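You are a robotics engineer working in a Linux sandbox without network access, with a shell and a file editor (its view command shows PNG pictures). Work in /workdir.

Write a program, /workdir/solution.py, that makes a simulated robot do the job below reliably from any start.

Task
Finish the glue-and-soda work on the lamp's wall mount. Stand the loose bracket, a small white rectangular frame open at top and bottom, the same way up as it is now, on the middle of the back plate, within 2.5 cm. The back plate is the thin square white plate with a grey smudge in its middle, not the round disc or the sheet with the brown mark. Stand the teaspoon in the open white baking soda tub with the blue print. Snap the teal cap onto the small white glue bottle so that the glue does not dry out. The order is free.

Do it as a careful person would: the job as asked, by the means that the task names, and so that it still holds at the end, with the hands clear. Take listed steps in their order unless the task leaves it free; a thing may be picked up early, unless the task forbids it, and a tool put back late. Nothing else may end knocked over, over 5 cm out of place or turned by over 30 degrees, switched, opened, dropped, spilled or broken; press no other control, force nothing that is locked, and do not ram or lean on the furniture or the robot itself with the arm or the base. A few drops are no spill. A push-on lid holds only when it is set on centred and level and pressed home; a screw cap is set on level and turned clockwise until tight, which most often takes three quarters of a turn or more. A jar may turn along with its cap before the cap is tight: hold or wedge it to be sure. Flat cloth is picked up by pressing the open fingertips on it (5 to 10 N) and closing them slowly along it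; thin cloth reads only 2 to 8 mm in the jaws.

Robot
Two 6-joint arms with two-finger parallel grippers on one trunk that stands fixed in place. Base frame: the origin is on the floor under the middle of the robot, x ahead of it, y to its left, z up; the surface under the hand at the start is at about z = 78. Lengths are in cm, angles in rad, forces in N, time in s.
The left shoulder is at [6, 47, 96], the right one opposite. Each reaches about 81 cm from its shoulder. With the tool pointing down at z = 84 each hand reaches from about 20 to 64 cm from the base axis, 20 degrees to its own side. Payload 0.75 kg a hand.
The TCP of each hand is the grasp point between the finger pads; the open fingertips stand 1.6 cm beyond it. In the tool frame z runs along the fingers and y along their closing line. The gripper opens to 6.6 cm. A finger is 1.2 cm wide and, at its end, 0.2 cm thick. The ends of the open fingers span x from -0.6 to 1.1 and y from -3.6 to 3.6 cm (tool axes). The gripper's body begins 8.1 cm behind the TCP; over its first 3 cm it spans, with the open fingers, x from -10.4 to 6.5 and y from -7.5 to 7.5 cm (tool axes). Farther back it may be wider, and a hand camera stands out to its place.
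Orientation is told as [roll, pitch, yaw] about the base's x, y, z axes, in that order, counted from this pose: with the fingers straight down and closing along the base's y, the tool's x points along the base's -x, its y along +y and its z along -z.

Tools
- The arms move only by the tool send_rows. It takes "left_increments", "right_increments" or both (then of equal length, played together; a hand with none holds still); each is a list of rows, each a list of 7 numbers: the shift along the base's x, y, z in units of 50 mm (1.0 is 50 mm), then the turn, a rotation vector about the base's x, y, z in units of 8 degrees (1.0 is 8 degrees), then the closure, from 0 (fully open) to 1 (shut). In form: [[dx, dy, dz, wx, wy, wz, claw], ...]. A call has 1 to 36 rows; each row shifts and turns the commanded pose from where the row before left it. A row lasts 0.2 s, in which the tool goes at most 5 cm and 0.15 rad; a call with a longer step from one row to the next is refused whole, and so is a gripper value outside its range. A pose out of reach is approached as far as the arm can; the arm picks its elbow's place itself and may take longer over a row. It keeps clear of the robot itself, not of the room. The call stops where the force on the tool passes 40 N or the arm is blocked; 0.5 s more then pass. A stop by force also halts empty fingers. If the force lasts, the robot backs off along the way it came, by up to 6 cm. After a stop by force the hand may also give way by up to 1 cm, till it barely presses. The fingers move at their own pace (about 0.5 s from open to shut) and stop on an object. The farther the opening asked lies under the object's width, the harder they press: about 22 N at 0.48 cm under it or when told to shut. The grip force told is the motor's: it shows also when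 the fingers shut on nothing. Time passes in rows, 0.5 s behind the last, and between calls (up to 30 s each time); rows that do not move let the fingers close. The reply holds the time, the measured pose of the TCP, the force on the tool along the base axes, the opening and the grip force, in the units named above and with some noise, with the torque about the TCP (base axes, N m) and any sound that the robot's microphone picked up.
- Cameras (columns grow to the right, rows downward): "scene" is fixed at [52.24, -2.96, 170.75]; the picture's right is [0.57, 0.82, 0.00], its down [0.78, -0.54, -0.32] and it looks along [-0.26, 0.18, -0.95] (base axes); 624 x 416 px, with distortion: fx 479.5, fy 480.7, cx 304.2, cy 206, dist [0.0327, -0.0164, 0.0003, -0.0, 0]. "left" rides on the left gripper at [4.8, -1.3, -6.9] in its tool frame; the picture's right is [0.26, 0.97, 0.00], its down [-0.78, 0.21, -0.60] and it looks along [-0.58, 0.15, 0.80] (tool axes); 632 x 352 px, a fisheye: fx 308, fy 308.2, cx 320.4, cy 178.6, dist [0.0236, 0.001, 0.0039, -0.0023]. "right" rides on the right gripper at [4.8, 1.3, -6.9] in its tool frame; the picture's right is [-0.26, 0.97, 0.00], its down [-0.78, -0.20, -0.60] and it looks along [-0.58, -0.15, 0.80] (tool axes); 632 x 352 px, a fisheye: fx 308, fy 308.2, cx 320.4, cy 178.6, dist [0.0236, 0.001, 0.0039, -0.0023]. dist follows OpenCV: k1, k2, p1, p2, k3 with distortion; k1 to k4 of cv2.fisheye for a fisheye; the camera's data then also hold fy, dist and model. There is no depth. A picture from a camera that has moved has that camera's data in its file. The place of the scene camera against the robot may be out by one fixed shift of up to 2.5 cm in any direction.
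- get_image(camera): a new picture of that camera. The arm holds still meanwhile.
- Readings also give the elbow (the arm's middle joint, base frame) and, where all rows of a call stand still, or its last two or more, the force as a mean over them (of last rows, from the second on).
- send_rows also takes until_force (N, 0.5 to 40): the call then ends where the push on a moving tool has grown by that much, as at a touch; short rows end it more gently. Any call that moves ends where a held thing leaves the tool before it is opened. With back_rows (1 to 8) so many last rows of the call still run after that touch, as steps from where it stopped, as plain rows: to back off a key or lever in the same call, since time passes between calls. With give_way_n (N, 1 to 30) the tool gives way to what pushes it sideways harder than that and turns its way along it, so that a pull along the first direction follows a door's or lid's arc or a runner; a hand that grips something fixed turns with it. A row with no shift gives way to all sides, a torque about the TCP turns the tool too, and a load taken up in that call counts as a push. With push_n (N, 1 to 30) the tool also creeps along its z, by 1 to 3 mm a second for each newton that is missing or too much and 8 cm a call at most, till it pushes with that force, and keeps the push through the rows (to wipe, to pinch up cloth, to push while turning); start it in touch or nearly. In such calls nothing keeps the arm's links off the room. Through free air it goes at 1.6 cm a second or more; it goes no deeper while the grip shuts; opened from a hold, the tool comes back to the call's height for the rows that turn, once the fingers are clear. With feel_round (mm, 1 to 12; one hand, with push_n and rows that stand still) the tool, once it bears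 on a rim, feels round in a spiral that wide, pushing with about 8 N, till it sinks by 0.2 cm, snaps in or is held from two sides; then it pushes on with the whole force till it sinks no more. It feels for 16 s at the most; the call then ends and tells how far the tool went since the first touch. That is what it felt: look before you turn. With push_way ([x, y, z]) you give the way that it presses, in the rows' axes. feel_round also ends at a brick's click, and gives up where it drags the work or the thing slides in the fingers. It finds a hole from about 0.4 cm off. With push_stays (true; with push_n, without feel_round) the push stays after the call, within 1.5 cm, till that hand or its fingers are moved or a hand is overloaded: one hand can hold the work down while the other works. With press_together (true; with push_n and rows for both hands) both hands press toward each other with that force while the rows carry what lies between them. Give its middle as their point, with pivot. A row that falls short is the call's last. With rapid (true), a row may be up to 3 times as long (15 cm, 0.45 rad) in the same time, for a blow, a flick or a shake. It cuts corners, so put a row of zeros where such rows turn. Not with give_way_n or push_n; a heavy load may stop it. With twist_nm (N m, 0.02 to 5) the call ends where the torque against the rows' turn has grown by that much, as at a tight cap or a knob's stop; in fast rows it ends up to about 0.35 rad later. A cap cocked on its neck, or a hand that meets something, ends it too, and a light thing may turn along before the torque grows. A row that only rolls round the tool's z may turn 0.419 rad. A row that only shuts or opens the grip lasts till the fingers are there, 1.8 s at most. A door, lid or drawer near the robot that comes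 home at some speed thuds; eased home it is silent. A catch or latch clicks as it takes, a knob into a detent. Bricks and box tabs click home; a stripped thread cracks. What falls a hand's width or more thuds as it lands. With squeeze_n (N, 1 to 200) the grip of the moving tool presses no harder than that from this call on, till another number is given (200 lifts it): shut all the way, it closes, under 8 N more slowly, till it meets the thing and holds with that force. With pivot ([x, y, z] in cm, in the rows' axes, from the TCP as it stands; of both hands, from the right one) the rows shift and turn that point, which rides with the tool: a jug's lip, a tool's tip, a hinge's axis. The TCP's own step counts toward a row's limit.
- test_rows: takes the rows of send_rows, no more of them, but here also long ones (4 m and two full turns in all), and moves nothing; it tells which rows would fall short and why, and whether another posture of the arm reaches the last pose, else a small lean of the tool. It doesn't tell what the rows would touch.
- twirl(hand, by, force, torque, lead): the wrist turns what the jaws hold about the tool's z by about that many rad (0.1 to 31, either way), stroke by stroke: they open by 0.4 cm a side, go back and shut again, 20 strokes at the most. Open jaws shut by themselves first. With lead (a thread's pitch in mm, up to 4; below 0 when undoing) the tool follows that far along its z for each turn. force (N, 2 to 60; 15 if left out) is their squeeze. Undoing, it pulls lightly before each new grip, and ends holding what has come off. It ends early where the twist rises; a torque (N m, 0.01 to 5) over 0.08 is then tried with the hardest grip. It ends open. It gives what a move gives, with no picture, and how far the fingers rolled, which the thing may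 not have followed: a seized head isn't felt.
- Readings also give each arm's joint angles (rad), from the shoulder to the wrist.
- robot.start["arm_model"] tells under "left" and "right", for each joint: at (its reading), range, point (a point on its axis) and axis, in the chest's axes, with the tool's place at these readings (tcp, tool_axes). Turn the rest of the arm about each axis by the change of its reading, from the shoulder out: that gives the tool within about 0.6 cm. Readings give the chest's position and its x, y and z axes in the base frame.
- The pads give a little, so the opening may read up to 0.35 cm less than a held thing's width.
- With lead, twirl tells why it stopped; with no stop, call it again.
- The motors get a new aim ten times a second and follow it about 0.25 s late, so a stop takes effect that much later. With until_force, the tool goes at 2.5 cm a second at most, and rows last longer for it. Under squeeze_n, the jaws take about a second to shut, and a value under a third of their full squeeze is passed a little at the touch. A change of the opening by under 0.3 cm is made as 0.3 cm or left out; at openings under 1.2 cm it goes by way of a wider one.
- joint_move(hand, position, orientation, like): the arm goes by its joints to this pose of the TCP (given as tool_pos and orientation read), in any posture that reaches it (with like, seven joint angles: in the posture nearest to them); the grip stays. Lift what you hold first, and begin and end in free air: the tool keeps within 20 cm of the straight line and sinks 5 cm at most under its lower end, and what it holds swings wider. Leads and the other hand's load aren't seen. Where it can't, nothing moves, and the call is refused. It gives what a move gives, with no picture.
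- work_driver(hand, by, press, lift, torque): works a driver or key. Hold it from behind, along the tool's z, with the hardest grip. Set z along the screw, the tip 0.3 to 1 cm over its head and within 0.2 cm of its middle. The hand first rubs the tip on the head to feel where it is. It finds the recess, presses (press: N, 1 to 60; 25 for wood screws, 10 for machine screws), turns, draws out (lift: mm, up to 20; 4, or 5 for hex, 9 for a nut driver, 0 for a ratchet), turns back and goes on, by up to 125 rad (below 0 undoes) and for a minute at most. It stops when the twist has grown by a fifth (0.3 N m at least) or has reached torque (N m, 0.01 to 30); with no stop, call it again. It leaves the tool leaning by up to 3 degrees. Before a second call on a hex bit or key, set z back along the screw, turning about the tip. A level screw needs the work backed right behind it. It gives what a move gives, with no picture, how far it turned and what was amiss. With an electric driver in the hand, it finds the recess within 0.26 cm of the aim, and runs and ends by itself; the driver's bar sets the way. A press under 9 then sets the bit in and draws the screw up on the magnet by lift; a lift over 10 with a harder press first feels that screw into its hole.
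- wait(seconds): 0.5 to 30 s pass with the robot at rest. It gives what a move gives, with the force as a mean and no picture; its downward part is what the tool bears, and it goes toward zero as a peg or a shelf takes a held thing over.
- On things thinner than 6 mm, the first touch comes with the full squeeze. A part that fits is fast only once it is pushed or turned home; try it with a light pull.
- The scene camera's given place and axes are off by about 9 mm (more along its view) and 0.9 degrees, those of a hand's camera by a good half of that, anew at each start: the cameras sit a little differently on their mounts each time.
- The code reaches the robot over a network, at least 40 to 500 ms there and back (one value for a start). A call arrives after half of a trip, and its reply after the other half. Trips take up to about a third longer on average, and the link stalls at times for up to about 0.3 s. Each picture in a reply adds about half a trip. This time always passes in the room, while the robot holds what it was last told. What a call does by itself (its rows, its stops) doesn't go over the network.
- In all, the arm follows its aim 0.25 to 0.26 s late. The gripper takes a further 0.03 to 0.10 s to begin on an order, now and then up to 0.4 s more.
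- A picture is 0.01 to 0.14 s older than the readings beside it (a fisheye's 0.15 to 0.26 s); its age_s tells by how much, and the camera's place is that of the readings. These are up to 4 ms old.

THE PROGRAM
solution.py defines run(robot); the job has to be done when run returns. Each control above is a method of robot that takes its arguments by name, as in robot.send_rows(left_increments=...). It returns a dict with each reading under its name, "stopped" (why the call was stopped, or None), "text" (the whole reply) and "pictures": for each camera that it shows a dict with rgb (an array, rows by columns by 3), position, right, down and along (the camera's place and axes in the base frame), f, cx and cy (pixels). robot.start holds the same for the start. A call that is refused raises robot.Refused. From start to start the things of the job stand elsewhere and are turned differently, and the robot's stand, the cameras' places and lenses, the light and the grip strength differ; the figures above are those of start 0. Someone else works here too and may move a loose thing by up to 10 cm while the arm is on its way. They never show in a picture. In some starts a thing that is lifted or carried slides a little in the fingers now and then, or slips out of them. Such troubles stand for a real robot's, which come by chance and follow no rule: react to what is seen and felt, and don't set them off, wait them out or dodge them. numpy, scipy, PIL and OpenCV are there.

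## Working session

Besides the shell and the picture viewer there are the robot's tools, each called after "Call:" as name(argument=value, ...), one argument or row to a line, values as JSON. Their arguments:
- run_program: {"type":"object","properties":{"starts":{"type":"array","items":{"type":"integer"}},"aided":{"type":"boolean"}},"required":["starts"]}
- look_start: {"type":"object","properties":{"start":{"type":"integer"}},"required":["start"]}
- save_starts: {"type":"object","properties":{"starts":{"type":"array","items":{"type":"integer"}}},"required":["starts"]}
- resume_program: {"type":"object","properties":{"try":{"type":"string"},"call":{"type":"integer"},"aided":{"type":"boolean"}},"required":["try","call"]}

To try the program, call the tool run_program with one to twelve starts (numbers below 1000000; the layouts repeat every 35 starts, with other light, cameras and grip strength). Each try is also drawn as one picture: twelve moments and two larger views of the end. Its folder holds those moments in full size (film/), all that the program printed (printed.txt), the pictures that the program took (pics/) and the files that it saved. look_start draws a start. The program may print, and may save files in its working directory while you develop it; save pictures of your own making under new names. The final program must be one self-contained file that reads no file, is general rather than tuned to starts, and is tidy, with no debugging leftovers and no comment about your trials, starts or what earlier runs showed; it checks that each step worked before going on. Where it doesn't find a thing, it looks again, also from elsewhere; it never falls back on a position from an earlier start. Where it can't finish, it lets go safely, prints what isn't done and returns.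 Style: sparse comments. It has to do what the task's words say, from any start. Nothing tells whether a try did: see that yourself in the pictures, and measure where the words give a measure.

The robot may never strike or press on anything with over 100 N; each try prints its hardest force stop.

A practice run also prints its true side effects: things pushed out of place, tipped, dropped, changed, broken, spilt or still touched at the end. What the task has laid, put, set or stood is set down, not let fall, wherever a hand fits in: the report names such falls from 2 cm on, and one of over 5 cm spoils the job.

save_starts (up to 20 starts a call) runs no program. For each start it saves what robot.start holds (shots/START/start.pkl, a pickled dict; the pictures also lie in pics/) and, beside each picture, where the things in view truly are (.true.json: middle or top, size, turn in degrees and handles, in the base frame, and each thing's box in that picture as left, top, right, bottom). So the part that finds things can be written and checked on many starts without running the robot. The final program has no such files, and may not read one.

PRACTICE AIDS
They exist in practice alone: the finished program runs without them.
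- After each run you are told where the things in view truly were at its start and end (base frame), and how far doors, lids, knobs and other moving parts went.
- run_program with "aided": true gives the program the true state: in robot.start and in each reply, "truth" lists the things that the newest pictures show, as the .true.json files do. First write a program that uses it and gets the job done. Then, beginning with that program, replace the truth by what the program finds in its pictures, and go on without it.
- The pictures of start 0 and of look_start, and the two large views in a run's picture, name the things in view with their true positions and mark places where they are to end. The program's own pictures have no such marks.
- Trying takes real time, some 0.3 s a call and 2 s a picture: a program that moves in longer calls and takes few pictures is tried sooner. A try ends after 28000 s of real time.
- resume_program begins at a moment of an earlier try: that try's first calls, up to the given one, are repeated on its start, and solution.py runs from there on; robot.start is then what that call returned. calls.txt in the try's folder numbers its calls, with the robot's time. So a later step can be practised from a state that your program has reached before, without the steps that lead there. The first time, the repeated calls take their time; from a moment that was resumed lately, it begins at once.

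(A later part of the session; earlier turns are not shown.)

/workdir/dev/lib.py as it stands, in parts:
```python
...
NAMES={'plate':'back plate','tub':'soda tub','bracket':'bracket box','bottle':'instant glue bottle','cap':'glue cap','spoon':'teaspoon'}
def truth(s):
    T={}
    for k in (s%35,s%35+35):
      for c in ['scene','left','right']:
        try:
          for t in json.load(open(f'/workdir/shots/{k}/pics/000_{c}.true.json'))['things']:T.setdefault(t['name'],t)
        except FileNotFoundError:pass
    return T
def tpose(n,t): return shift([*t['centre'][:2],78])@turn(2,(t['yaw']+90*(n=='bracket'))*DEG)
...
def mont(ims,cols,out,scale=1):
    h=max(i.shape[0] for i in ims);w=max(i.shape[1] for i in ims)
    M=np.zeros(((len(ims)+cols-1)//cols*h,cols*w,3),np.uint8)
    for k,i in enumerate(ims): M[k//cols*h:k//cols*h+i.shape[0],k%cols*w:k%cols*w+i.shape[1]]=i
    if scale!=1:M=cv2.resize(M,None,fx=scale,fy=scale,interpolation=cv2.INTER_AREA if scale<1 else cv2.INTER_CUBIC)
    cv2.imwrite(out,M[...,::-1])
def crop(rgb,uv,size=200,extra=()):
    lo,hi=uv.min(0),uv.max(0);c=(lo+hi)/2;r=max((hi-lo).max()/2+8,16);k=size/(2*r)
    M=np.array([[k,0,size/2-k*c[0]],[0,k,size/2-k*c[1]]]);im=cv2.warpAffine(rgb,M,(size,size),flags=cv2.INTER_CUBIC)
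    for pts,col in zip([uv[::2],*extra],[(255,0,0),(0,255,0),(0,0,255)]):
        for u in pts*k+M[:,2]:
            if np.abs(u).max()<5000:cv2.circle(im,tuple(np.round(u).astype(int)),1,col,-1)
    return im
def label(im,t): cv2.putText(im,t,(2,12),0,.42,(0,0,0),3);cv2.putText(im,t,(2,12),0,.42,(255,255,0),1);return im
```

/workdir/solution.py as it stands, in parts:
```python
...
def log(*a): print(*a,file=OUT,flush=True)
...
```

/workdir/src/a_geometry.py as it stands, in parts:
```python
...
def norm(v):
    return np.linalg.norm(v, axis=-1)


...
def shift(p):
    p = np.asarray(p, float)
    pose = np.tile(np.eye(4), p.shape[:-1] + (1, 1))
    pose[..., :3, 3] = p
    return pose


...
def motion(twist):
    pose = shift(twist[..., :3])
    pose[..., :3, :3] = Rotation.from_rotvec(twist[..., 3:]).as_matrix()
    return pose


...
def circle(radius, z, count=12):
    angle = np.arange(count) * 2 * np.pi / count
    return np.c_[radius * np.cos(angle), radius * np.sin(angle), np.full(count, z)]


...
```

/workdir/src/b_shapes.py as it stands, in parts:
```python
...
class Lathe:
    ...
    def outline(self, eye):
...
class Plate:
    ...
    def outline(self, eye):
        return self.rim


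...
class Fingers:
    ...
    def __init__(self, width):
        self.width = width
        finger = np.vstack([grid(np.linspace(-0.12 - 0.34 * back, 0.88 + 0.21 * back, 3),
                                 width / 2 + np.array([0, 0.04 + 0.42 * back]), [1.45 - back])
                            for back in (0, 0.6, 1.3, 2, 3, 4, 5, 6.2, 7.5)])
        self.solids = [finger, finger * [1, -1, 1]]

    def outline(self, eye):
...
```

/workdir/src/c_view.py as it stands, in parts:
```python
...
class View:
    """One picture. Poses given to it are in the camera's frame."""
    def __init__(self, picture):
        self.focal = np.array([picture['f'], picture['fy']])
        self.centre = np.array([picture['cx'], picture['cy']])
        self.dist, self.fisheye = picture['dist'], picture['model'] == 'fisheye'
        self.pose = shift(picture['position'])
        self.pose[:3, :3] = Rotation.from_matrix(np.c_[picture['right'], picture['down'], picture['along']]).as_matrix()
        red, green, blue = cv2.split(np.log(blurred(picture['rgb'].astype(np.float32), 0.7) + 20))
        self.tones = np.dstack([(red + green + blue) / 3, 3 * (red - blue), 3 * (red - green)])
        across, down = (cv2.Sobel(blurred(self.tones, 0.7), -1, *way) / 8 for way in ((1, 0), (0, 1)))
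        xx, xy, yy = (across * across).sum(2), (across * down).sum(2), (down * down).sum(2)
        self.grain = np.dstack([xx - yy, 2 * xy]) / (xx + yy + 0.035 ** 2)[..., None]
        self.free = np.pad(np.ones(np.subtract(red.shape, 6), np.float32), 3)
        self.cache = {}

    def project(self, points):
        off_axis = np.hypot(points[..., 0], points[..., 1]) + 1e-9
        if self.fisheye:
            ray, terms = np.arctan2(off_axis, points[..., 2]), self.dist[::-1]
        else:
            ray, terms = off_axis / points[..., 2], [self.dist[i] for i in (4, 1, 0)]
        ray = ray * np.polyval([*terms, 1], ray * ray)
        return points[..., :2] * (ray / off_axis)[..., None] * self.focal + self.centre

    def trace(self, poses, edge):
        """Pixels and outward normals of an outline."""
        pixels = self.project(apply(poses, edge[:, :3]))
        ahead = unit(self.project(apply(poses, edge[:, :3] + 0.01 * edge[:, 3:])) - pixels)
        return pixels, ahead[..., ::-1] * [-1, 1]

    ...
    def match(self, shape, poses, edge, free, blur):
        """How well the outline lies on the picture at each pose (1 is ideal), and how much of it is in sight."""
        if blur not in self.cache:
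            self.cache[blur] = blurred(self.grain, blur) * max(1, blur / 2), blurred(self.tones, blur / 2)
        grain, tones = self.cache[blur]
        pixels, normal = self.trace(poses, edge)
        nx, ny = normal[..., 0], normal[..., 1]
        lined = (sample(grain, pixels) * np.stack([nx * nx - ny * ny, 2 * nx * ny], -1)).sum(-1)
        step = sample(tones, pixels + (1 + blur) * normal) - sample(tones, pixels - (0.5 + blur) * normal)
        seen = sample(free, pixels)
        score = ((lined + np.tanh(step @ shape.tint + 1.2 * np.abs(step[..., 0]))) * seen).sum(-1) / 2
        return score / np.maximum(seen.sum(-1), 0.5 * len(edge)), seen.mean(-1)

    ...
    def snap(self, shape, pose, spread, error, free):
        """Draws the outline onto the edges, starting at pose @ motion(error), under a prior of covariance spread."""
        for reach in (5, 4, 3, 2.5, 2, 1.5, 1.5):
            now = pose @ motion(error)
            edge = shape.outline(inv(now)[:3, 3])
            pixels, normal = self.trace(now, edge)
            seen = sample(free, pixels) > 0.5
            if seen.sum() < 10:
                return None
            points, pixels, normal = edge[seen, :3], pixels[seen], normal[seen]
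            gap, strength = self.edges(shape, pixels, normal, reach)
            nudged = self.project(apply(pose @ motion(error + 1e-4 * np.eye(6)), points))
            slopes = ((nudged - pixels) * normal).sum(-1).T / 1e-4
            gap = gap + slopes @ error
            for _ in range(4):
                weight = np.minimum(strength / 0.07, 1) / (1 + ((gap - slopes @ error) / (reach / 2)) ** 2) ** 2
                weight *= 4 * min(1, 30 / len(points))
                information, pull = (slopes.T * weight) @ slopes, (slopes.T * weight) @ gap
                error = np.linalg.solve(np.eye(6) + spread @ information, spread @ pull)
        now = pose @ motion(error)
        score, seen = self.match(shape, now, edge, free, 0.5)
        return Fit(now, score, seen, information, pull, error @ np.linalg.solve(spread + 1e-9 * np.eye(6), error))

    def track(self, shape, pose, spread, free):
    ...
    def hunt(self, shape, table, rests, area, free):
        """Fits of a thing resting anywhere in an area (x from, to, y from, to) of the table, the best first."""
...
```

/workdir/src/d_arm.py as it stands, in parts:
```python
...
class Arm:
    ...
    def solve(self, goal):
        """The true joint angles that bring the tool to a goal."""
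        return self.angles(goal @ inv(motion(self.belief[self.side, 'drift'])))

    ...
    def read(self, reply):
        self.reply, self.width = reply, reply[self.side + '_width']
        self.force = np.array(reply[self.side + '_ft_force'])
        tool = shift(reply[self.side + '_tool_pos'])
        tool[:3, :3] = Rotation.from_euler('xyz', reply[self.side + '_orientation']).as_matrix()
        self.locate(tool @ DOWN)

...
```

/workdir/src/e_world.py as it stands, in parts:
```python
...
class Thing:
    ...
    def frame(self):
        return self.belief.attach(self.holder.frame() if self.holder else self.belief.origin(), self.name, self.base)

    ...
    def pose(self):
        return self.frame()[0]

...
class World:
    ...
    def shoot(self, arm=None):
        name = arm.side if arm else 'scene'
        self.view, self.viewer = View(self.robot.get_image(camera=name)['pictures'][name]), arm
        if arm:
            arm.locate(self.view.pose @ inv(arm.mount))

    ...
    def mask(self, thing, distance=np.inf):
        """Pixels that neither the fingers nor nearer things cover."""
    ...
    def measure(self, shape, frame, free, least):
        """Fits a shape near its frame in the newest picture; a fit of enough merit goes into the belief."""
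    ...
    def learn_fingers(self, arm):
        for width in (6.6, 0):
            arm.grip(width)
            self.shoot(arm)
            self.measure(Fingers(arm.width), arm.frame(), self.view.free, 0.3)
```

```bash
cd /workdir; python3 - <<'E'
s=open('src/c_view.py').read()
a=s.index("            for _ in range(4):\n                weight");b=s.index("        now = pose @ motion(error)\n        score")
s=s[:a]+'''            for _ in range(4):
                weight = np.minimum(strength / 0.07, 1) / (1 + ((gap - slopes @ error - swell) / (reach / 2)) ** 2) ** 2
                weight *= 2 * min(1, 30 / len(points))
                share = weight / (weight.sum() + 0.5 ** -2)  # blur may swell or shrink the whole outline a little
                weighted = (slopes - share @ slopes).T * weight
                information, pull = weighted @ slopes, weighted @ gap
                error = np.linalg.solve(np.eye(6) + spread @ information, spread @ pull)
                swell = share @ (gap - slopes @ error)
'''+s[b:]
s=s.replace("        for reach in (5, 4,","        swell = 0\n        for reach in (5, 4,")
open('src/c_view.py','w').write(s)
E
python3 dev/t_track.py 0 26 12 3
```

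```text
0 pla +0.74/0.9/ 6 tub +0.68/0.9/ 1 bra              bot              cap              spo +0.54/0.7/ 0 
[ 0.32 -0.17  0.27 -3.15 -1.8  -2.56]
0 pla              tub +0.72/1.0/ 1 bra              bot +0.75/0.9/ 1 cap              spo              
[-0.6   0.3  -0.13 -0.13  1.97 -1.66]
[[ 0.24 -0.03  0.33 -0.05  0.04 -0.4 ]
 [-0.75 -0.63 -0.57 -0.41 -0.42 -0.45]]
0 pla -0.22/0.2/ 0 tub -0.32/0.3/10 bra +0.65/0.8/ 2 bot -0.05/0.3/ 0 cap +0.71/1.0/ 0 spo              
[-0.8   0.29  0.07  2.59  0.06 -2.42]
0 pla -0.35/0.3/ 0 tub +0.67/0.7/ 1 bra +0.68/0.9/ 4 bot -0.09/0.2/ 0 cap              spo              
[ 0.23  0.3   0.05 -1.02  1.27  3.76]
[[-0.41 -0.48 -0.38 -0.51 -0.49 -0.74]
 [-0.42 -0.21 -0.25 -0.12 -0.18 -0.07]]
0 pla +0.72/0.7/ 2 tub +0.40/1.0/ 3 bra +0.76/0.9/ 0 bot +0.42/1.0/ 1 cap              spo              
[ 0.14  0.65 -0.02  0.29  1.53 -2.56]
0 pla +0.55/0.5/ 0 tub +0.74/0.9/ 4 bra +0.47/0.9/ 2 bot +0.66/1.0/ 1 cap +0.74/1.0/ 1 spo              
[ 0.2   0.23 -0.16  1.06 -0.67  2.4 ]
[[-0.42 -0.26 -0.35 -0.3  -0.29 -0.26]
 [ 0.13  0.45  0.26  0.41  0.26  0.53]]
0 pla              tub --0.45/0.2/ 5 bra              bot --0.21/0.4/ 4 cap --0.16/0.6/20 spo -0.27/0.7/ 6 
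[ 0.63  0.06  0.28 -3.4  -2.17  1.45]
0 pla +0.62/0.8/ 4 tub +0.76/0.8/ 2 bra +0.68/0.6/ 1 bot              cap +0.73/1.0/ 1 spo              
[-0.73 -0.12  0.52  0.36  0.2   2.72]
[[ 0.27  0.08  0.22  0.13  0.17 -0.13]
 [-0.7  -0.55 -0.51 -0.4  -0.49 -0.21]]
plate 96 [0.44 0.53 0.81 0.85 0.87] 102 [-0.05  0.01  0.14  0.24]
tub 107 [0.16 0.39 0.57 0.75 0.85] 96 [-0.06  0.02  0.05  0.14]
spoon 47 [-0.05  0.14  0.29  0.43  0.59] 45 [-0.02  0.09  0.22  0.25]
bottle 87 [-0.21  0.31  0.38  0.52  0.76] 82 [-0.04 -0.    0.07  0.2 ]
cap 84 [-0.16  0.5   0.71  0.74  0.85] 62 [-0.03  0.07  0.11  0.2 ]
bracket 100 [-0.02  0.46  0.61  0.71  0.79] 98 [-0.04  0.01  0.05  0.11]
```

View /workdir/dev/m1.png

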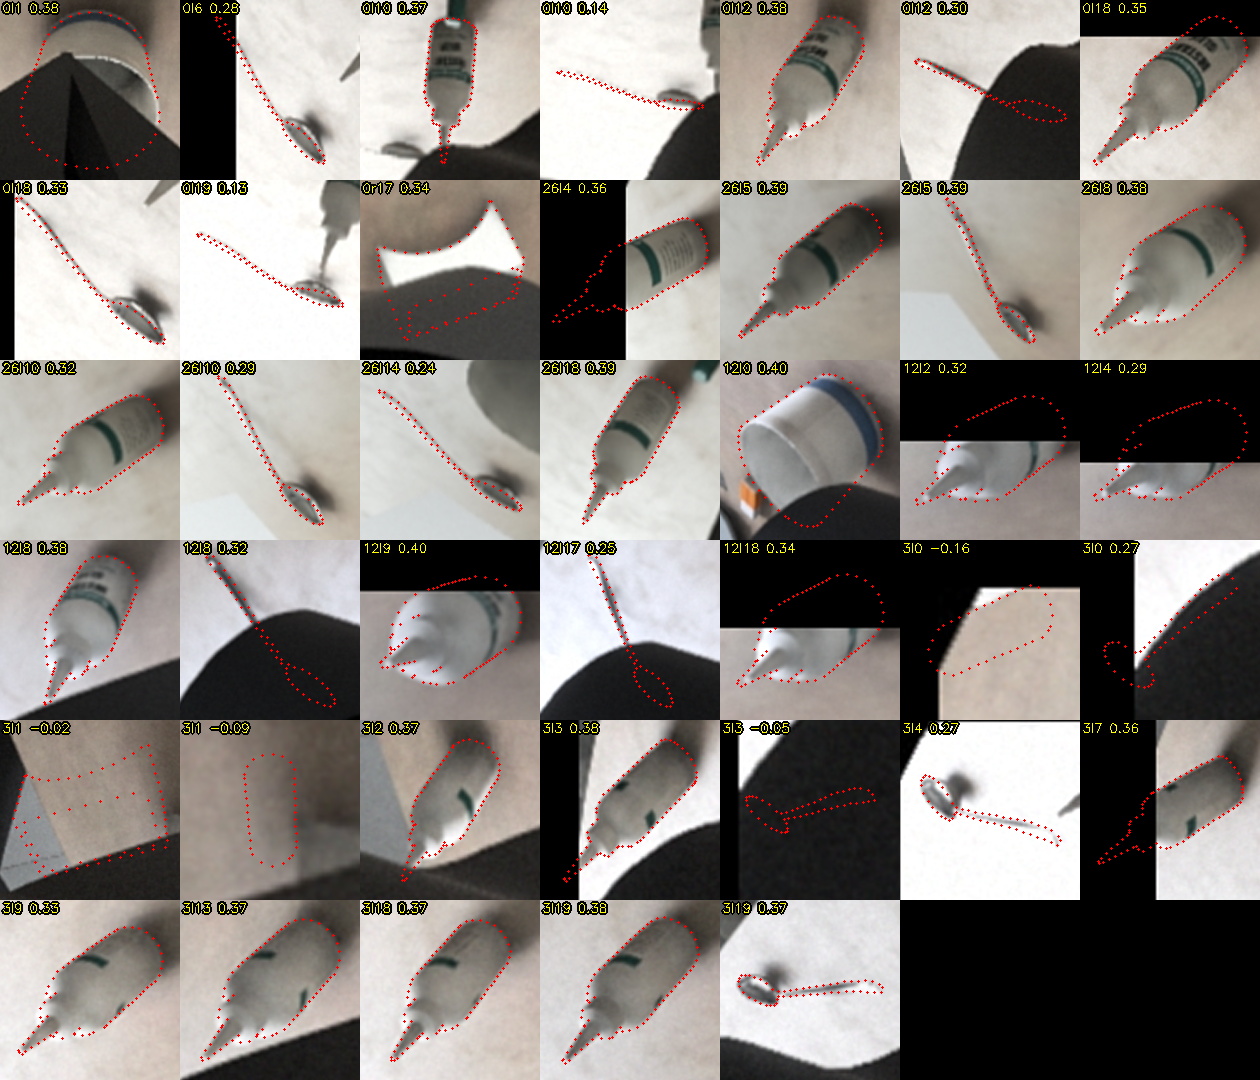

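```bash
cd /workdir; python3 - <<'E'
s=open('src/c_view.py').read()
s=s.replace("np.tanh(step @ shape.tint + 1.2 * np.abs(step[..., 0])))","np.tanh(np.maximum(step @ shape.tint, -0.15) + 1.2 * np.abs(step[..., 0])))")
s=s.replace("""        self.cache = {}
""","""        if self.fisheye:
            self.free[norm((np.dstack(np.indices(red.shape)[::-1]) - self.centre) / self.focal) > 1.06] = 0
        self.cache = {}
""")
open('src/c_view.py','w').write(s)
s=open('src/b_shapes.py').read()
s=s.replace("""        self.solids = [finger, finger * [1, -1, 1]]
""","""        knuckle = circle(1.5, 0)[:, [0, 2, 1]] + (0.9, width / 2, -4.7)
        knuckle = np.vstack([knuckle + y * Y for y in (0.3, 1.4, 2.5)])
        self.solids = [part * [1, side, 1] for side in (1, -1) for part in (finger, knuckle)]
""")
open('src/b_shapes.py','w').write(s)
E
cat > /tmp/a.py <<'E'
exec(open('/workdir/dev/lib.py').read())
class Fake:
    def get_image(s,camera): return s.r
IM=[]
for s,k in ((12,0),(3,1)):
    L=pickle.load(open(f'runs/004_start{s}/log.pkl','rb'));D=dict(L)
    R=Fake();R.start=pickle.load(open(f'shots/{s}/start.pkl','rb'));W=World(R);a=W.arms[k]
    for k in ('f0','f0.5','f1'):
        R.r=D[f'{a.side}_{k}'];a.read(R.r['state']);W.shoot(a);W.measure(Fingers(a.width),a.frame(),W.view.free,.3)
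        m=W.mask(None);im=R.r['pictures'][a.side]['rgb'].copy();im[cv2.Canny((m*255).astype(np.uint8),50,100)>0]=(255,0,0);IM.append(im)
mont(IM,2,'dev/m1.png')
E
python3 /tmp/a.py; python3 dev/t_track.py 0 26 12 3 | tail -6; python3 /tmp/a.py
```

```text
plate 95 [0.4  0.5  0.82 0.85 0.87] 93 [-0.05  0.06  0.16  0.31]
tub 106 [0.16 0.4  0.59 0.74 0.85] 96 [-0.05  0.02  0.07  0.13]
spoon 47 [-0.06  0.14  0.3   0.41  0.59] 47 [-0.04  0.07  0.15  0.19]
bracket 96 [0.38 0.46 0.63 0.72 0.79] 98 [-0.04 -0.    0.03  0.1 ]
bottle 87 [-0.15  0.28  0.42  0.52  0.76] 86 [-0.04  0.    0.12  0.17]
cap 83 [-0.28  0.5   0.71  0.74  0.85] 70 [-0.03  0.02  0.05  0.15]
```

View /workdir/dev/m1.png

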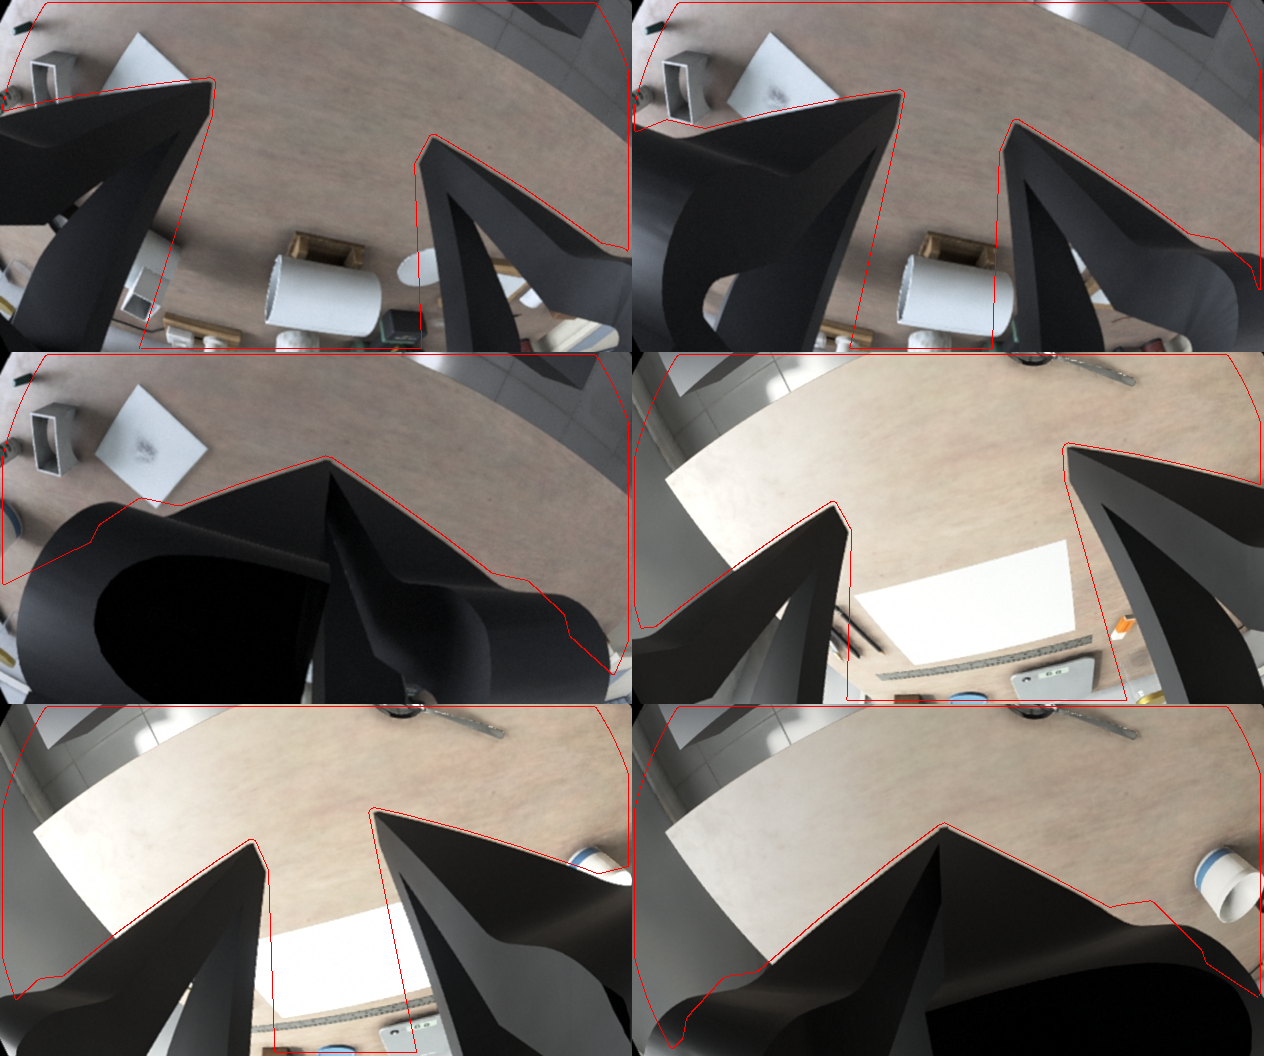

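```bash
cd /workdir; sed -i 's/(0.9, width \/ 2, -4.7)/(0.85, width \/ 2, -4.7)/; s/for y in (0.3, 1.4, 2.5)/for y in (0.3, 1.8, 3.3)/' src/b_shapes.py; ls runs/004_start0 runs/004_start0/pics | head -20; du -sh runs/*; df -h . | tail -1; head -c 600 runs/004_start0/calls.txt
cat > dev/tail.py <<'E'


# ---- development tail ----
import pickle as _pk, time as _time, traceback as _tb
np.set_printoptions(precision=2, suppress=True, linewidth=220)
_OUT = open('out.txt', 'w')
_LOG = []
_NAMES = {'plate':'back plate','tub':'soda tub','bracket':'bracket box','bottle':'instant glue bottle','cap':'glue cap','spoon':'teaspoon'}
def log(*a): print(*a, file=_OUT, flush=True)
class _Rec:
    def __init__(s, r):
        s.r = r; s.start = r.start; s.Refused = r.Refused; s.n = 0; s.truth = {}; s.note('start', {}, r.start)
    def note(s, name, kw, out):
        o = dict(out); o['pictures'] = {c: {**p, 'rgb': cv2.imencode('.webp', p['rgb'], [cv2.IMWRITE_WEBP_QUALITY, 101])[1]} for c, p in out.get('pictures', {}).items()}
        _LOG.append((name, kw, o))
        if out.get('pictures'): s.truth = {t['name']: t for t in out.get('truth') or []}
    def __getattr__(s, name):
        def call(**kw):
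            out = getattr(s.r, name)(**kw); s.n += 1; s.note(name, kw, out); s.last = out
            return out
        return call
_run = run
def run(robot):
    global _R
    _R = _Rec(robot); t0 = _time.process_time()
    try: _run(_R)
    except Exception: log(_tb.format_exc()); print(_tb.format_exc()[-600:])
    log('cpu', round(_time.process_time() - t0), 'calls', _R.n)
    _pk.dump(_LOG, open('log.pkl', 'wb'))
E
cat > dev/collect.py <<'E'

def run(robot):
    world = World(robot)
    for arm, y in zip(world.arms, (50, -45)):
        arm.read(robot.joint_move(hand=arm.side, position=[25, y, 105], orientation=[0, 0, 0], like=robot.start[arm.side + '_joint angles']))
    world.shoot()
    for arm in world.arms:
        world.learn_fingers(arm)
E
cat src/[a-e]_*.py dev/collect.py dev/tail.py > solution.py
```

```text
runs/004_start0:
calls.txt
film
film.png
log.pkl
pics
printed.txt
solution.py

runs/004_start0/pics:
000_left.json
000_left.png
000_right.json
000_right.png
000_scene.json
000_scene.png
004_scene.json
004_scene.png
006_left.json
006_left.png
25M	runs/003_start0
51M	runs/004_start0
50M	runs/004_start12
50M	runs/004_start26
51M	runs/004_start3
4.8M	runs/005_start0
/dev/vda        252G  1.8G   80G   3% /
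1 2.7 s send_rows
2 6.8 s send_rows
3 7.1 s get_image
4 9.5 s send_rows
5 9.8 s get_image
6 11.7 s send_rows
7 11.9 s get_image
8 13.8 s send_rows
9 14.0 s get_image
10 17.2 s send_rows
11 17.5 s get_image
12 20.7 s send_rows
13 21.0 s get_image
14 23.6 s send_rows
15 23.9 s get_image
16 27.9 s send_rows
17 28.2 s get_image
18 30.1 s send_rows
19 30.3 s get_image
20 32.8 s send_rows
21 33.0 s get_image
22 36.1 s send_rows
23 36.3 s get_image
24 38.8 s send_rows
25 39.0 s get_image
26 41.7 s send_rows
27 41.9 s get_image
28 46.2 s send_rows
29 46.4 s get_image
30 50.1 s send_rows
31 50.3 s get_
```

Call:
run_program(
  starts=[105,106,107,108,109,110,111,112,113,114,115,116],
  aided=true,
)

```text
start 105: the program ran to its end; ended at 14 s after 11 calls; force stops 0; side effects: none; picture: runs/006_start105/film.png
truly, at the start (base frame, cm): bracket box middle [33.5, 30.5, 80.0], turned -90.0 degrees; back plate middle [45.2, 28.6, 78.1], turned -15.0 degrees; teaspoon middle [34.2, -18.7, 78.7], turned 5.0 degrees; soda tub middle [48.6, 7.1, 81.5], turned 48.0 degrees; instant glue bottle middle [34.8, 4.8, 82.3], turned -156.0 degrees; glue cap middle [33.0, 10.0, 79.4], turned -90.0 degrees; small powder cup middle [62.3, 12.8, 79.6], turned -90.0 degrees; pipe lamp body middle [60.8, 26.0, 83.6], turned -114.0 degrees
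truly, at the end (base frame, cm): bracket box middle [33.5, 30.5, 80.0], turned -90.0 degrees; back plate middle [45.2, 28.6, 78.1], turned -15.0 degrees; teaspoon middle [34.2, -18.7, 78.7], turned 5.0 degrees; soda tub middle [48.6, 7.1, 81.5], turned 48.0 degrees; instant glue bottle middle [34.8, 4.8, 82.3], turned -156.0 degrees; marked pipe middle [57.0, 53.0, 84.8], turned -90.0 degrees; pipe cradle middle [57.0, 53.0, 79.8], turned -90.0 degrees; pencil middle [58.7, -58.5, 78.4], turned 4.0 degrees; drawing compass middle [58.2, -63.5, 78.6], turned 0.0 degrees; paper sheet middle [60.5, -40.0, 78.0], its own corners [[49.7, -25.3, 78.0], [50.3, -55.0, 78.0], [71.3, -54.7, 78.0], [70.7, -25.0, 78.0]], 100% lying open; top disc middle [55.0, 70.0, 78.1], turned -90.0 degrees

start 106: the program ran to its end; ended at 14 s after 11 calls; force stops 0; side effects: none; picture: runs/006_start106/film.png
truly, at the start (base frame, cm): bracket box middle [27.4, 14.0, 80.0], turned -90.0 degrees; back plate middle [42.0, 17.4, 78.1], turned 111.0 degrees; teaspoon middle [51.9, -24.3, 78.7], turned -50.0 degrees; soda tub middle [47.2, -6.6, 81.5], turned -21.0 degrees; instant glue bottle middle [34.2, -24.5, 82.3], turned -85.0 degrees; glue cap middle [33.0, 0.0, 79.4], turned -90.0 degrees; pipe lamp body middle [60.8, 16.0, 83.6], turned -114.0 degrees; small powder cup middle [62.3, 2.8, 79.6], turned -90.0 degrees
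truly, at the end (base frame, cm): bracket box middle [27.4, 14.0, 80.0], turned -90.0 degrees; back plate middle [42.0, 17.4, 78.1], turned 111.0 degrees; teaspoon middle [51.9, -24.3, 78.7], turned -50.0 degrees; soda tub middle [47.2, -6.6, 81.5], turned -21.0 degrees; instant glue bottle middle [34.2, -24.5, 82.3], turned -85.0 degrees; marked pipe middle [57.0, 43.0, 84.8], turned -90.0 degrees; pipe cradle middle [57.0, 43.0, 79.8], turned -90.0 degrees; paper sheet middle [60.5, -50.0, 78.0], its own corners [[49.7, -35.3, 78.0], [50.2, -65.0, 78.0], [71.2, -64.7, 78.0], [70.7, -35.0, 78.0]], 100% lying open

start 107: the program ran to its end; ended at 19 s after 11 calls; force stops 0; side effects: none; picture: runs/006_start107/film.png
truly, at the start (base frame, cm): bracket box middle [38.3, 34.7, 80.0], turned -90.0 degrees; back plate middle [44.0, 18.9, 78.1], turned -16.0 degrees; teaspoon middle [45.7, -19.6, 78.7], turned -88.0 degrees; soda tub middle [49.1, -2.6, 81.5], turned 94.0 degrees; instant glue bottle middle [35.5, 0.2, 82.3], turned 141.0 degrees; glue cap middle [33.0, 10.0, 79.4], turned -90.0 degrees; pipe lamp body middle [60.8, 26.0, 83.6], turned -114.0 degrees; small powder cup middle [62.3, 12.8, 79.6], turned -90.0 degrees
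truly, at the end (base frame, cm): bracket box middle [38.3, 34.7, 80.0], turned -90.0 degrees; back plate middle [44.0, 18.9, 78.1], turned -16.0 degrees; teaspoon middle [45.7, -19.6, 78.7], turned -88.0 degrees; soda tub middle [49.1, -2.6, 81.5], turned 94.0 degrees; instant glue bottle middle [35.5, 0.2, 82.3], turned 141.0 degrees; marked pipe middle [57.0, 53.0, 84.8], turned -90.0 degrees; paper sheet middle [60.5, -40.0, 78.0], its own corners [[49.7, -25.3, 78.0], [50.3, -55.0, 78.0], [71.3, -54.7, 78.0], [70.7, -25.0, 78.0]], 100% lying open

start 108: the program ran to its end; ended at 14 s after 11 calls; force stops 0; side effects: none; picture: runs/006_start108/film.png
truly, at the start (base frame, cm): bracket box middle [33.3, 10.7, 80.0], turned -90.0 degrees; back plate middle [45.7, 26.9, 78.1], turned -162.0 degrees; teaspoon middle [29.3, -26.6, 78.7], turned -118.0 degrees; soda tub middle [53.5, -6.7, 81.5], turned 91.0 degrees; instant glue bottle middle [28.7, -3.5, 82.3], turned -11.0 degrees; glue cap middle [33.0, 5.0, 79.4], turned -90.0 degrees; pipe lamp body middle [60.8, 21.0, 83.6], turned -114.0 degrees
truly, at the end (base frame, cm): bracket box middle [33.3, 10.7, 80.0], turned -90.0 degrees; back plate middle [45.7, 26.9, 78.1], turned -162.0 degrees; teaspoon middle [29.3, -26.6, 78.7], turned -118.0 degrees; soda tub middle [53.5, -6.7, 81.5], turned 91.0 degrees; instant glue bottle middle [28.7, -3.5, 82.3], turned -11.0 degrees; marked pipe middle [57.0, 48.0, 84.8], turned -90.0 degrees; paper sheet middle [60.5, -45.0, 78.0], its own corners [[49.7, -30.3, 78.0], [50.2, -60.0, 78.0], [71.2, -59.7, 78.0], [70.7, -30.0, 78.0]], 100% lying open

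start 109: the program ran to its end; ended at 17 s after 11 calls; force stops 0; side effects: none; picture: runs/006_start109/film.png
truly, at the start (base frame, cm): bracket box middle [31.3, 10.2, 80.0], turned -90.0 degrees; back plate middle [43.8, 23.7, 78.1], turned -26.0 degrees; teaspoon middle [45.7, -20.8, 78.7], turned -50.0 degrees; soda tub middle [44.9, 9.6, 81.5], turned 95.0 degrees; instant glue bottle middle [34.2, 1.1, 82.3], turned 20.0 degrees; glue cap middle [33.0, 5.0, 79.4], turned -90.0 degrees; pipe lamp body middle [60.8, 21.0, 83.6], turned -114.0 degrees
truly, at the end (base frame, cm): bracket box middle [31.3, 10.2, 80.0], turned -90.0 degrees; back plate middle [43.8, 23.7, 78.1], turned -26.0 degrees; teaspoon middle [45.7, -20.8, 78.7], turned -50.0 degrees; soda tub middle [44.9, 9.6, 81.5], turned 95.0 degrees; instant glue bottle middle [34.2, 1.1, 82.3], turned 20.0 degrees; marked pipe middle [57.0, 48.0, 84.8], turned -90.0 degrees; pipe cradle middle [57.0, 48.0, 79.8], turned -90.0 degrees; paper sheet middle [60.5, -45.0, 78.0], its own corners [[49.7, -30.3, 78.0], [50.3, -60.0, 78.0], [71.3, -59.7, 78.0], [70.7, -30.0, 78.0]], 100% lying open

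start 110: the program ran to its end; ended at 16 s after 11 calls; force stops 0; side effects: none; picture: runs/006_start110/film.png
truly, at the start (base frame, cm): bracket box middle [31.5, 18.8, 80.0], turned -90.0 degrees; back plate middle [38.2, 7.6, 78.1], turned -59.0 degrees; teaspoon middle [32.8, -26.1, 78.7], turned 88.0 degrees; soda tub middle [61.6, -13.3, 81.5], turned 125.0 degrees; instant glue bottle middle [38.0, -15.0, 82.3], turned 28.0 degrees; glue cap middle [33.0, -5.0, 79.4], turned -90.0 degrees; small powder cup middle [62.3, -2.2, 79.6], turned -90.0 degrees; eraser middle [74.0, -31.0, 78.6], turned -20.0 degrees; pipe lamp body middle [60.8, 11.0, 83.6], turned -114.0 degrees; paper sheet middle [60.5, -55.0, 78.0], its own corners [[49.7, -40.3, 78.0], [50.3, -70.0, 78.0], [71.3, -69.7, 78.0], [70.7, -40.0, 78.0]], 100% lying open
truly, at the end (base frame, cm): bracket box middle [31.5, 18.8, 80.0], turned -90.0 degrees; back plate middle [38.2, 7.6, 78.1], turned -59.0 degrees; teaspoon middle [32.8, -26.1, 78.7], turned 88.0 degrees; soda tub middle [61.6, -13.3, 81.5], turned 125.0 degrees; instant glue bottle middle [38.0, -15.0, 82.3], turned 28.0 degrees; marked pipe middle [57.0, 38.0, 84.8], turned -90.0 degrees; pipe cradle middle [57.0, 38.0, 79.8], turned -90.0 degrees

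start 111: the program ran to its end; ended at 16 s after 11 calls; force stops 0; side effects: none; picture: runs/006_start111/film.png
truly, at the start (base frame, cm): bracket box middle [26.6, 20.6, 80.0], turned -90.0 degrees; back plate middle [45.5, 21.8, 78.1], turned 125.0 degrees; teaspoon middle [44.2, -25.8, 78.7], turned -70.0 degrees; soda tub middle [41.2, 7.1, 81.5], turned 19.0 degrees; instant glue bottle middle [41.6, -2.5, 82.3], turned 128.0 degrees; glue cap middle [33.0, 10.0, 79.4], turned -90.0 degrees; pipe lamp body middle [60.8, 26.0, 83.6], turned -114.0 degrees; small powder cup middle [62.3, 12.8, 79.6], turned -90.0 degrees
truly, at the end (base frame, cm): bracket box middle [26.6, 20.6, 80.0], turned -90.0 degrees; back plate middle [45.5, 21.8, 78.1], turned 125.0 degrees; teaspoon middle [44.2, -25.8, 78.7], turned -70.0 degrees; soda tub middle [41.2, 7.1, 81.5], turned 19.0 degrees; instant glue bottle middle [41.6, -2.5, 82.3], turned 128.0 degrees; marked pipe middle [57.0, 53.0, 84.8], turned -90.0 degrees; pipe cradle middle [57.0, 53.0, 79.8], turned -90.0 degrees; paper sheet middle [60.5, -40.0, 78.0], its own corners [[49.7, -25.3, 78.0], [50.2, -55.0, 78.0], [71.2, -54.7, 78.0], [70.7, -25.0, 78.0]], 100% lying open; top disc middle [55.0, 70.0, 78.1], turned -90.0 degrees

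start 112: the program ran to its end; ended at 15 s after 11 calls; force stops 0; side effects: none; picture: runs/006_start112/film.png
truly, at the start (base frame, cm): bracket box middle [45.2, 15.6, 80.0], turned -90.0 degrees; back plate middle [50.2, 25.2, 78.1], turned 25.0 degrees; teaspoon middle [37.5, -25.4, 78.7], turned -75.0 degrees; soda tub middle [52.7, -0.9, 81.5], turned 169.0 degrees; instant glue bottle middle [44.0, -11.2, 82.3], turned -163.0 degrees; glue cap middle [38.0, 10.0, 79.4], turned -90.0 degrees; pipe lamp body middle [65.8, 26.0, 83.6], turned -114.0 degrees; small powder cup middle [67.3, 12.8, 79.6], turned -90.0 degrees
truly, at the end (base frame, cm): bracket box middle [45.2, 15.6, 80.0], turned -90.0 degrees; back plate middle [50.2, 25.2, 78.1], turned 25.0 degrees; teaspoon middle [37.5, -25.4, 78.7], turned -75.0 degrees; soda tub middle [52.7, -0.9, 81.5], turned 169.0 degrees; instant glue bottle middle [44.0, -11.2, 82.3], turned -163.0 degrees; marked pipe middle [62.0, 53.0, 84.8], turned -90.0 degrees

start 113: the program ran to its end; ended at 15 s after 11 calls; force stops 0; side effects: none; picture: runs/006_start113/film.png
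truly, at the start (base frame, cm): bracket box middle [27.4, 10.4, 80.0], turned -90.0 degrees; back plate middle [34.2, 23.8, 78.1], turned 157.0 degrees; teaspoon middle [31.9, -18.0, 78.7], turned 65.0 degrees; soda tub middle [57.7, -1.2, 81.5], turned -177.0 degrees; instant glue bottle middle [36.9, -7.0, 82.3], turned 88.0 degrees; glue cap middle [33.0, 5.0, 79.4], turned -90.0 degrees; pipe lamp body middle [60.8, 21.0, 83.6], turned -114.0 degrees; small powder cup middle [62.3, 7.8, 79.6], turned -90.0 degrees; marked pipe middle [57.0, 48.0, 84.8], turned -90.0 degrees
truly, at the end (base frame, cm): bracket box middle [27.4, 10.4, 80.0], turned -90.0 degrees; back plate middle [34.2, 23.8, 78.1], turned 157.0 degrees; teaspoon middle [31.9, -18.0, 78.7], turned 65.0 degrees; soda tub middle [57.7, -1.2, 81.5], turned -177.0 degrees; instant glue bottle middle [36.9, -7.0, 82.3], turned 88.0 degrees; marked pipe middle [57.0, 48.0, 84.8], turned -90.0 degrees; pipe cradle middle [57.0, 48.0, 79.8], turned -90.0 degrees; top disc middle [55.0, 65.0, 78.1], turned -90.0 degrees; paper sheet middle [60.5, -45.0, 78.0], its own corners [[49.7, -30.3, 78.0], [50.2, -60.0, 78.0], [71.2, -59.7, 78.0], [70.7, -30.0, 78.0]], 100% lying open

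start 114: the program ran to its end; ended at 16 s after 11 calls; force stops 0; side effects: none; picture: runs/006_start114/film.png
truly, at the start (base frame, cm): bracket box middle [32.8, 13.5, 80.0], turned -90.0 degrees; back plate middle [45.3, 28.7, 78.1], turned 120.0 degrees; teaspoon middle [36.0, -26.1, 78.7], turned 143.0 degrees; soda tub middle [53.9, -12.4, 81.5], turned 144.0 degrees; instant glue bottle middle [26.1, 4.9, 82.3], turned 11.0 degrees; glue cap middle [33.0, 5.0, 79.4], turned -90.0 degrees; small powder cup middle [62.3, 7.8, 79.6], turned -90.0 degrees; pipe lamp body middle [60.8, 21.0, 83.6], turned -114.0 degrees
truly, at the end (base frame, cm): bracket box middle [32.8, 13.5, 80.0], turned -90.0 degrees; back plate middle [45.3, 28.7, 78.1], turned 120.0 degrees; teaspoon middle [36.0, -26.1, 78.7], turned 143.0 degrees; soda tub middle [53.9, -12.4, 81.5], turned 144.0 degrees; instant glue bottle middle [26.1, 4.9, 82.3], turned 11.0 degrees; marked pipe middle [57.0, 48.0, 84.8], turned -90.0 degrees; pipe cradle middle [57.0, 48.0, 79.8], turned -90.0 degrees; top disc middle [55.0, 65.0, 78.1], turned -90.0 degrees; paper sheet middle [60.5, -45.0, 78.0], its own corners [[49.7, -30.3, 78.0], [50.2, -60.0, 78.0], [71.2, -59.7, 78.0], [70.7, -30.0, 78.0]], 100% lying open

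start 115: the program ran to its end; ended at 18 s after 11 calls; force stops 0; side effects: none; picture: runs/006_start115/film.png
truly, at the start (base frame, cm): bracket box middle [42.5, 11.7, 80.0], turned -90.0 degrees; back plate middle [45.6, 21.6, 78.1], turned 36.0 degrees; teaspoon middle [52.0, -16.7, 78.7], turned 163.0 degrees; soda tub middle [49.3, 1.9, 81.5], turned -175.0 degrees; instant glue bottle middle [29.2, 0.6, 82.3], turned -143.0 degrees; glue cap middle [33.0, 10.0, 79.4], turned -90.0 degrees; pipe lamp body middle [60.8, 26.0, 83.6], turned -114.0 degrees; small powder cup middle [62.3, 12.8, 79.6], turned -90.0 degrees; marked pipe middle [57.0, 53.0, 84.8], turned -90.0 degrees
truly, at the end (base frame, cm): bracket box middle [42.5, 11.7, 80.0], turned -90.0 degrees; back plate middle [45.6, 21.6, 78.1], turned 36.0 degrees; teaspoon middle [52.0, -16.7, 78.7], turned 163.0 degrees; soda tub middle [49.3, 1.9, 81.5], turned -175.0 degrees; instant glue bottle middle [29.2, 0.6, 82.3], turned -143.0 degrees; paper sheet middle [60.5, -40.0, 78.0], its own corners [[49.7, -25.3, 78.0], [50.3, -55.0, 78.0], [71.3, -54.7, 78.0], [70.7, -25.0, 78.0]], 100% lying open

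start 116: the program ran to its end; ended at 16 s after 11 calls; force stops 0; side effects: none; picture: runs/006_start116/film.png
truly, at the start (base frame, cm): bracket box middle [39.2, 4.6, 80.0], turned -90.0 degrees; back plate middle [44.6, 32.1, 78.1], turned -163.0 degrees; teaspoon middle [38.0, -27.4, 78.7], turned -162.0 degrees; soda tub middle [48.3, -3.9, 81.5], turned 170.0 degrees; instant glue bottle middle [38.3, -5.6, 82.3], turned 75.0 degrees; glue cap middle [33.0, 5.0, 79.4], turned -90.0 degrees; pipe lamp body middle [60.8, 21.0, 83.6], turned -114.0 degrees; small powder cup middle [62.3, 7.8, 79.6], turned -90.0 degrees
truly, at the end (base frame, cm): bracket box middle [39.2, 4.6, 80.0], turned -90.0 degrees; back plate middle [44.6, 32.1, 78.1], turned -163.0 degrees; teaspoon middle [38.0, -27.4, 78.7], turned -162.0 degrees; soda tub middle [48.3, -3.9, 81.5], turned 170.0 degrees; instant glue bottle middle [38.3, -5.6, 82.3], turned 75.0 degrees; marked pipe middle [57.0, 48.0, 84.8], turned -90.0 degrees; pipe cradle middle [57.0, 48.0, 79.8], turned -90.0 degrees; top disc middle [55.0, 65.0, 78.1], turned -90.0 degrees; paper sheet middle [60.5, -45.0, 78.0], its own corners [[49.7, -30.3, 78.0], [50.3, -60.0, 78.0], [71.3, -59.7, 78.0], [70.7, -30.0, 78.0]], 100% lying open
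```

```bash
cd /workdir
cat >> dev/lib.py <<'E'
def load(run):
    L=pickle.load(open(run+'/log.pkl','rb'))
    for n,kw,o in L:
        for p in o['pictures'].values():p['rgb']=cv2.imdecode(p['rgb'],1)
    return L
def scenes():
    out=[]
    for s in (0,3,12,26):out.append((s,dict(pickle.load(open(f'runs/004_start{s}/log.pkl','rb')))['park']['pictures']['scene'],None))
    seen=set()
    for r in sorted(glob.glob('runs/*_start*/log.pkl')):
        s=int(r.split('start')[1].split('/')[0])
        if int(r[5:8])<6 or s in seen:continue
        seen.add(s);L=pickle.load(open(r,'rb'))
        p=next(o['pictures']['scene'] for n,kw,o in L[1:] if 'scene' in o['pictures']);p['rgb']=cv2.imdecode(p['rgb'],1);out.append((s,p,None))
    for s in range(40):out.append((s,pickle.load(open(f'shots/{s}/start.pkl','rb'))['pictures']['scene'],{t['name'] for t in json.load(open(f'shots/{s}/pics/000_scene.true.json'))['things']}))
    return out
E
cat > dev/t_hunt.py <<'E'
exec(open('/workdir/dev/lib.py').read())
from multiprocessing import Pool
cv2.setNumThreads(1)
def one(a):
    s,p,vis=a;v=View(p);T=truth(s);res={}
    for n,sh in SHAPES.items():
        if vis is not None and NAMES[n] not in vis:continue
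        fits=v.hunt(sh,inv(v.pose)@shift([0,0,78]),[np.eye(4)],(21,69,-44,46),v.free);tp=tpose(n,T[NAMES[n]])
        res[n]=[(f.pose,f.score,f.seen,norm((v.pose@f.pose)[:2,3]-tp[:2,3])<3.5) for f in fits]
    return res
S=scenes()
with Pool(2) as P:R=P.map(one,S)
pickle.dump(R,open('dev/hunt.pkl','wb'))
E
cat > dev/t_hunt2.py <<'E'
exec(open('/workdir/dev/lib.py').read())
S=scenes();R=pickle.load(open('dev/hunt.pkl','rb'));IM=[];M={}
for (s,p,vis),res in zip(S,R):
    v=View(p)
    for n,F in res.items():
        sh=SHAPES[n];sc=[f[1]+(v.likeness(sh,f[0]) if hasattr(v,'likeness') else 0) for f in F]
        t=max([(c,i) for i,(c,f) in enumerate(zip(sc,F)) if f[3]],default=(0,None));w=max([(c,i) for i,(c,f) in enumerate(zip(sc,F)) if not f[3]],default=(0,None))
        M.setdefault(n,[]).append((t[0],w[0]))
        if t[0]<w[0]+.1:
            for c,i in (t,w):
                if i is None:uv=v.trace(inv(v.pose)@tpose(n,truth(s)[NAMES[n]]),sh.outline(np.array([0,0,99.])))[0]
                else:uv=v.trace(F[i][0],sh.outline(inv(F[i][0])[:3,3]))[0]
                IM.append(label(crop(p['rgb'],uv,150),f'{s}{"" if vis else "P"} {n} {c:.2f}'))
for n,m in M.items():m=np.array(m);print(n,len(m),'true',np.percentile(m[:,0],[0,5,25,50]),'false',np.percentile(m[:,1],[50,90,100]),'lost',(m[:,0]<m[:,1]).sum())
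print(len(IM)//2);mont(IM[:64],8,'dev/m1.png')
E
time python3 dev/t_hunt.py; python3 dev/t_hunt2.py
```

```text
plate 56 true [0.   0.58 0.88 0.9 ] false [0.51 0.67 0.75] lost 3
tub 56 true [0.   0.   0.73 0.79] false [0.47 0.56 0.88] lost 4
bracket 56 true [0.   0.   0.75 0.79] false [0.52 0.62 0.75] lost 7
bottle 56 true [0.   0.36 0.49 0.57] false [0.45 0.56 0.64] lost 11
cap 56 true [0.   0.   0.64 0.78] false [0.64 0.76 0.81] lost 13
spoon 56 true [0.   0.   0.61 0.66] false [0.5  0.6  0.69] lost 6
85
real	2m42.145s
user	5m11.149s
sys	0m0.213s
```

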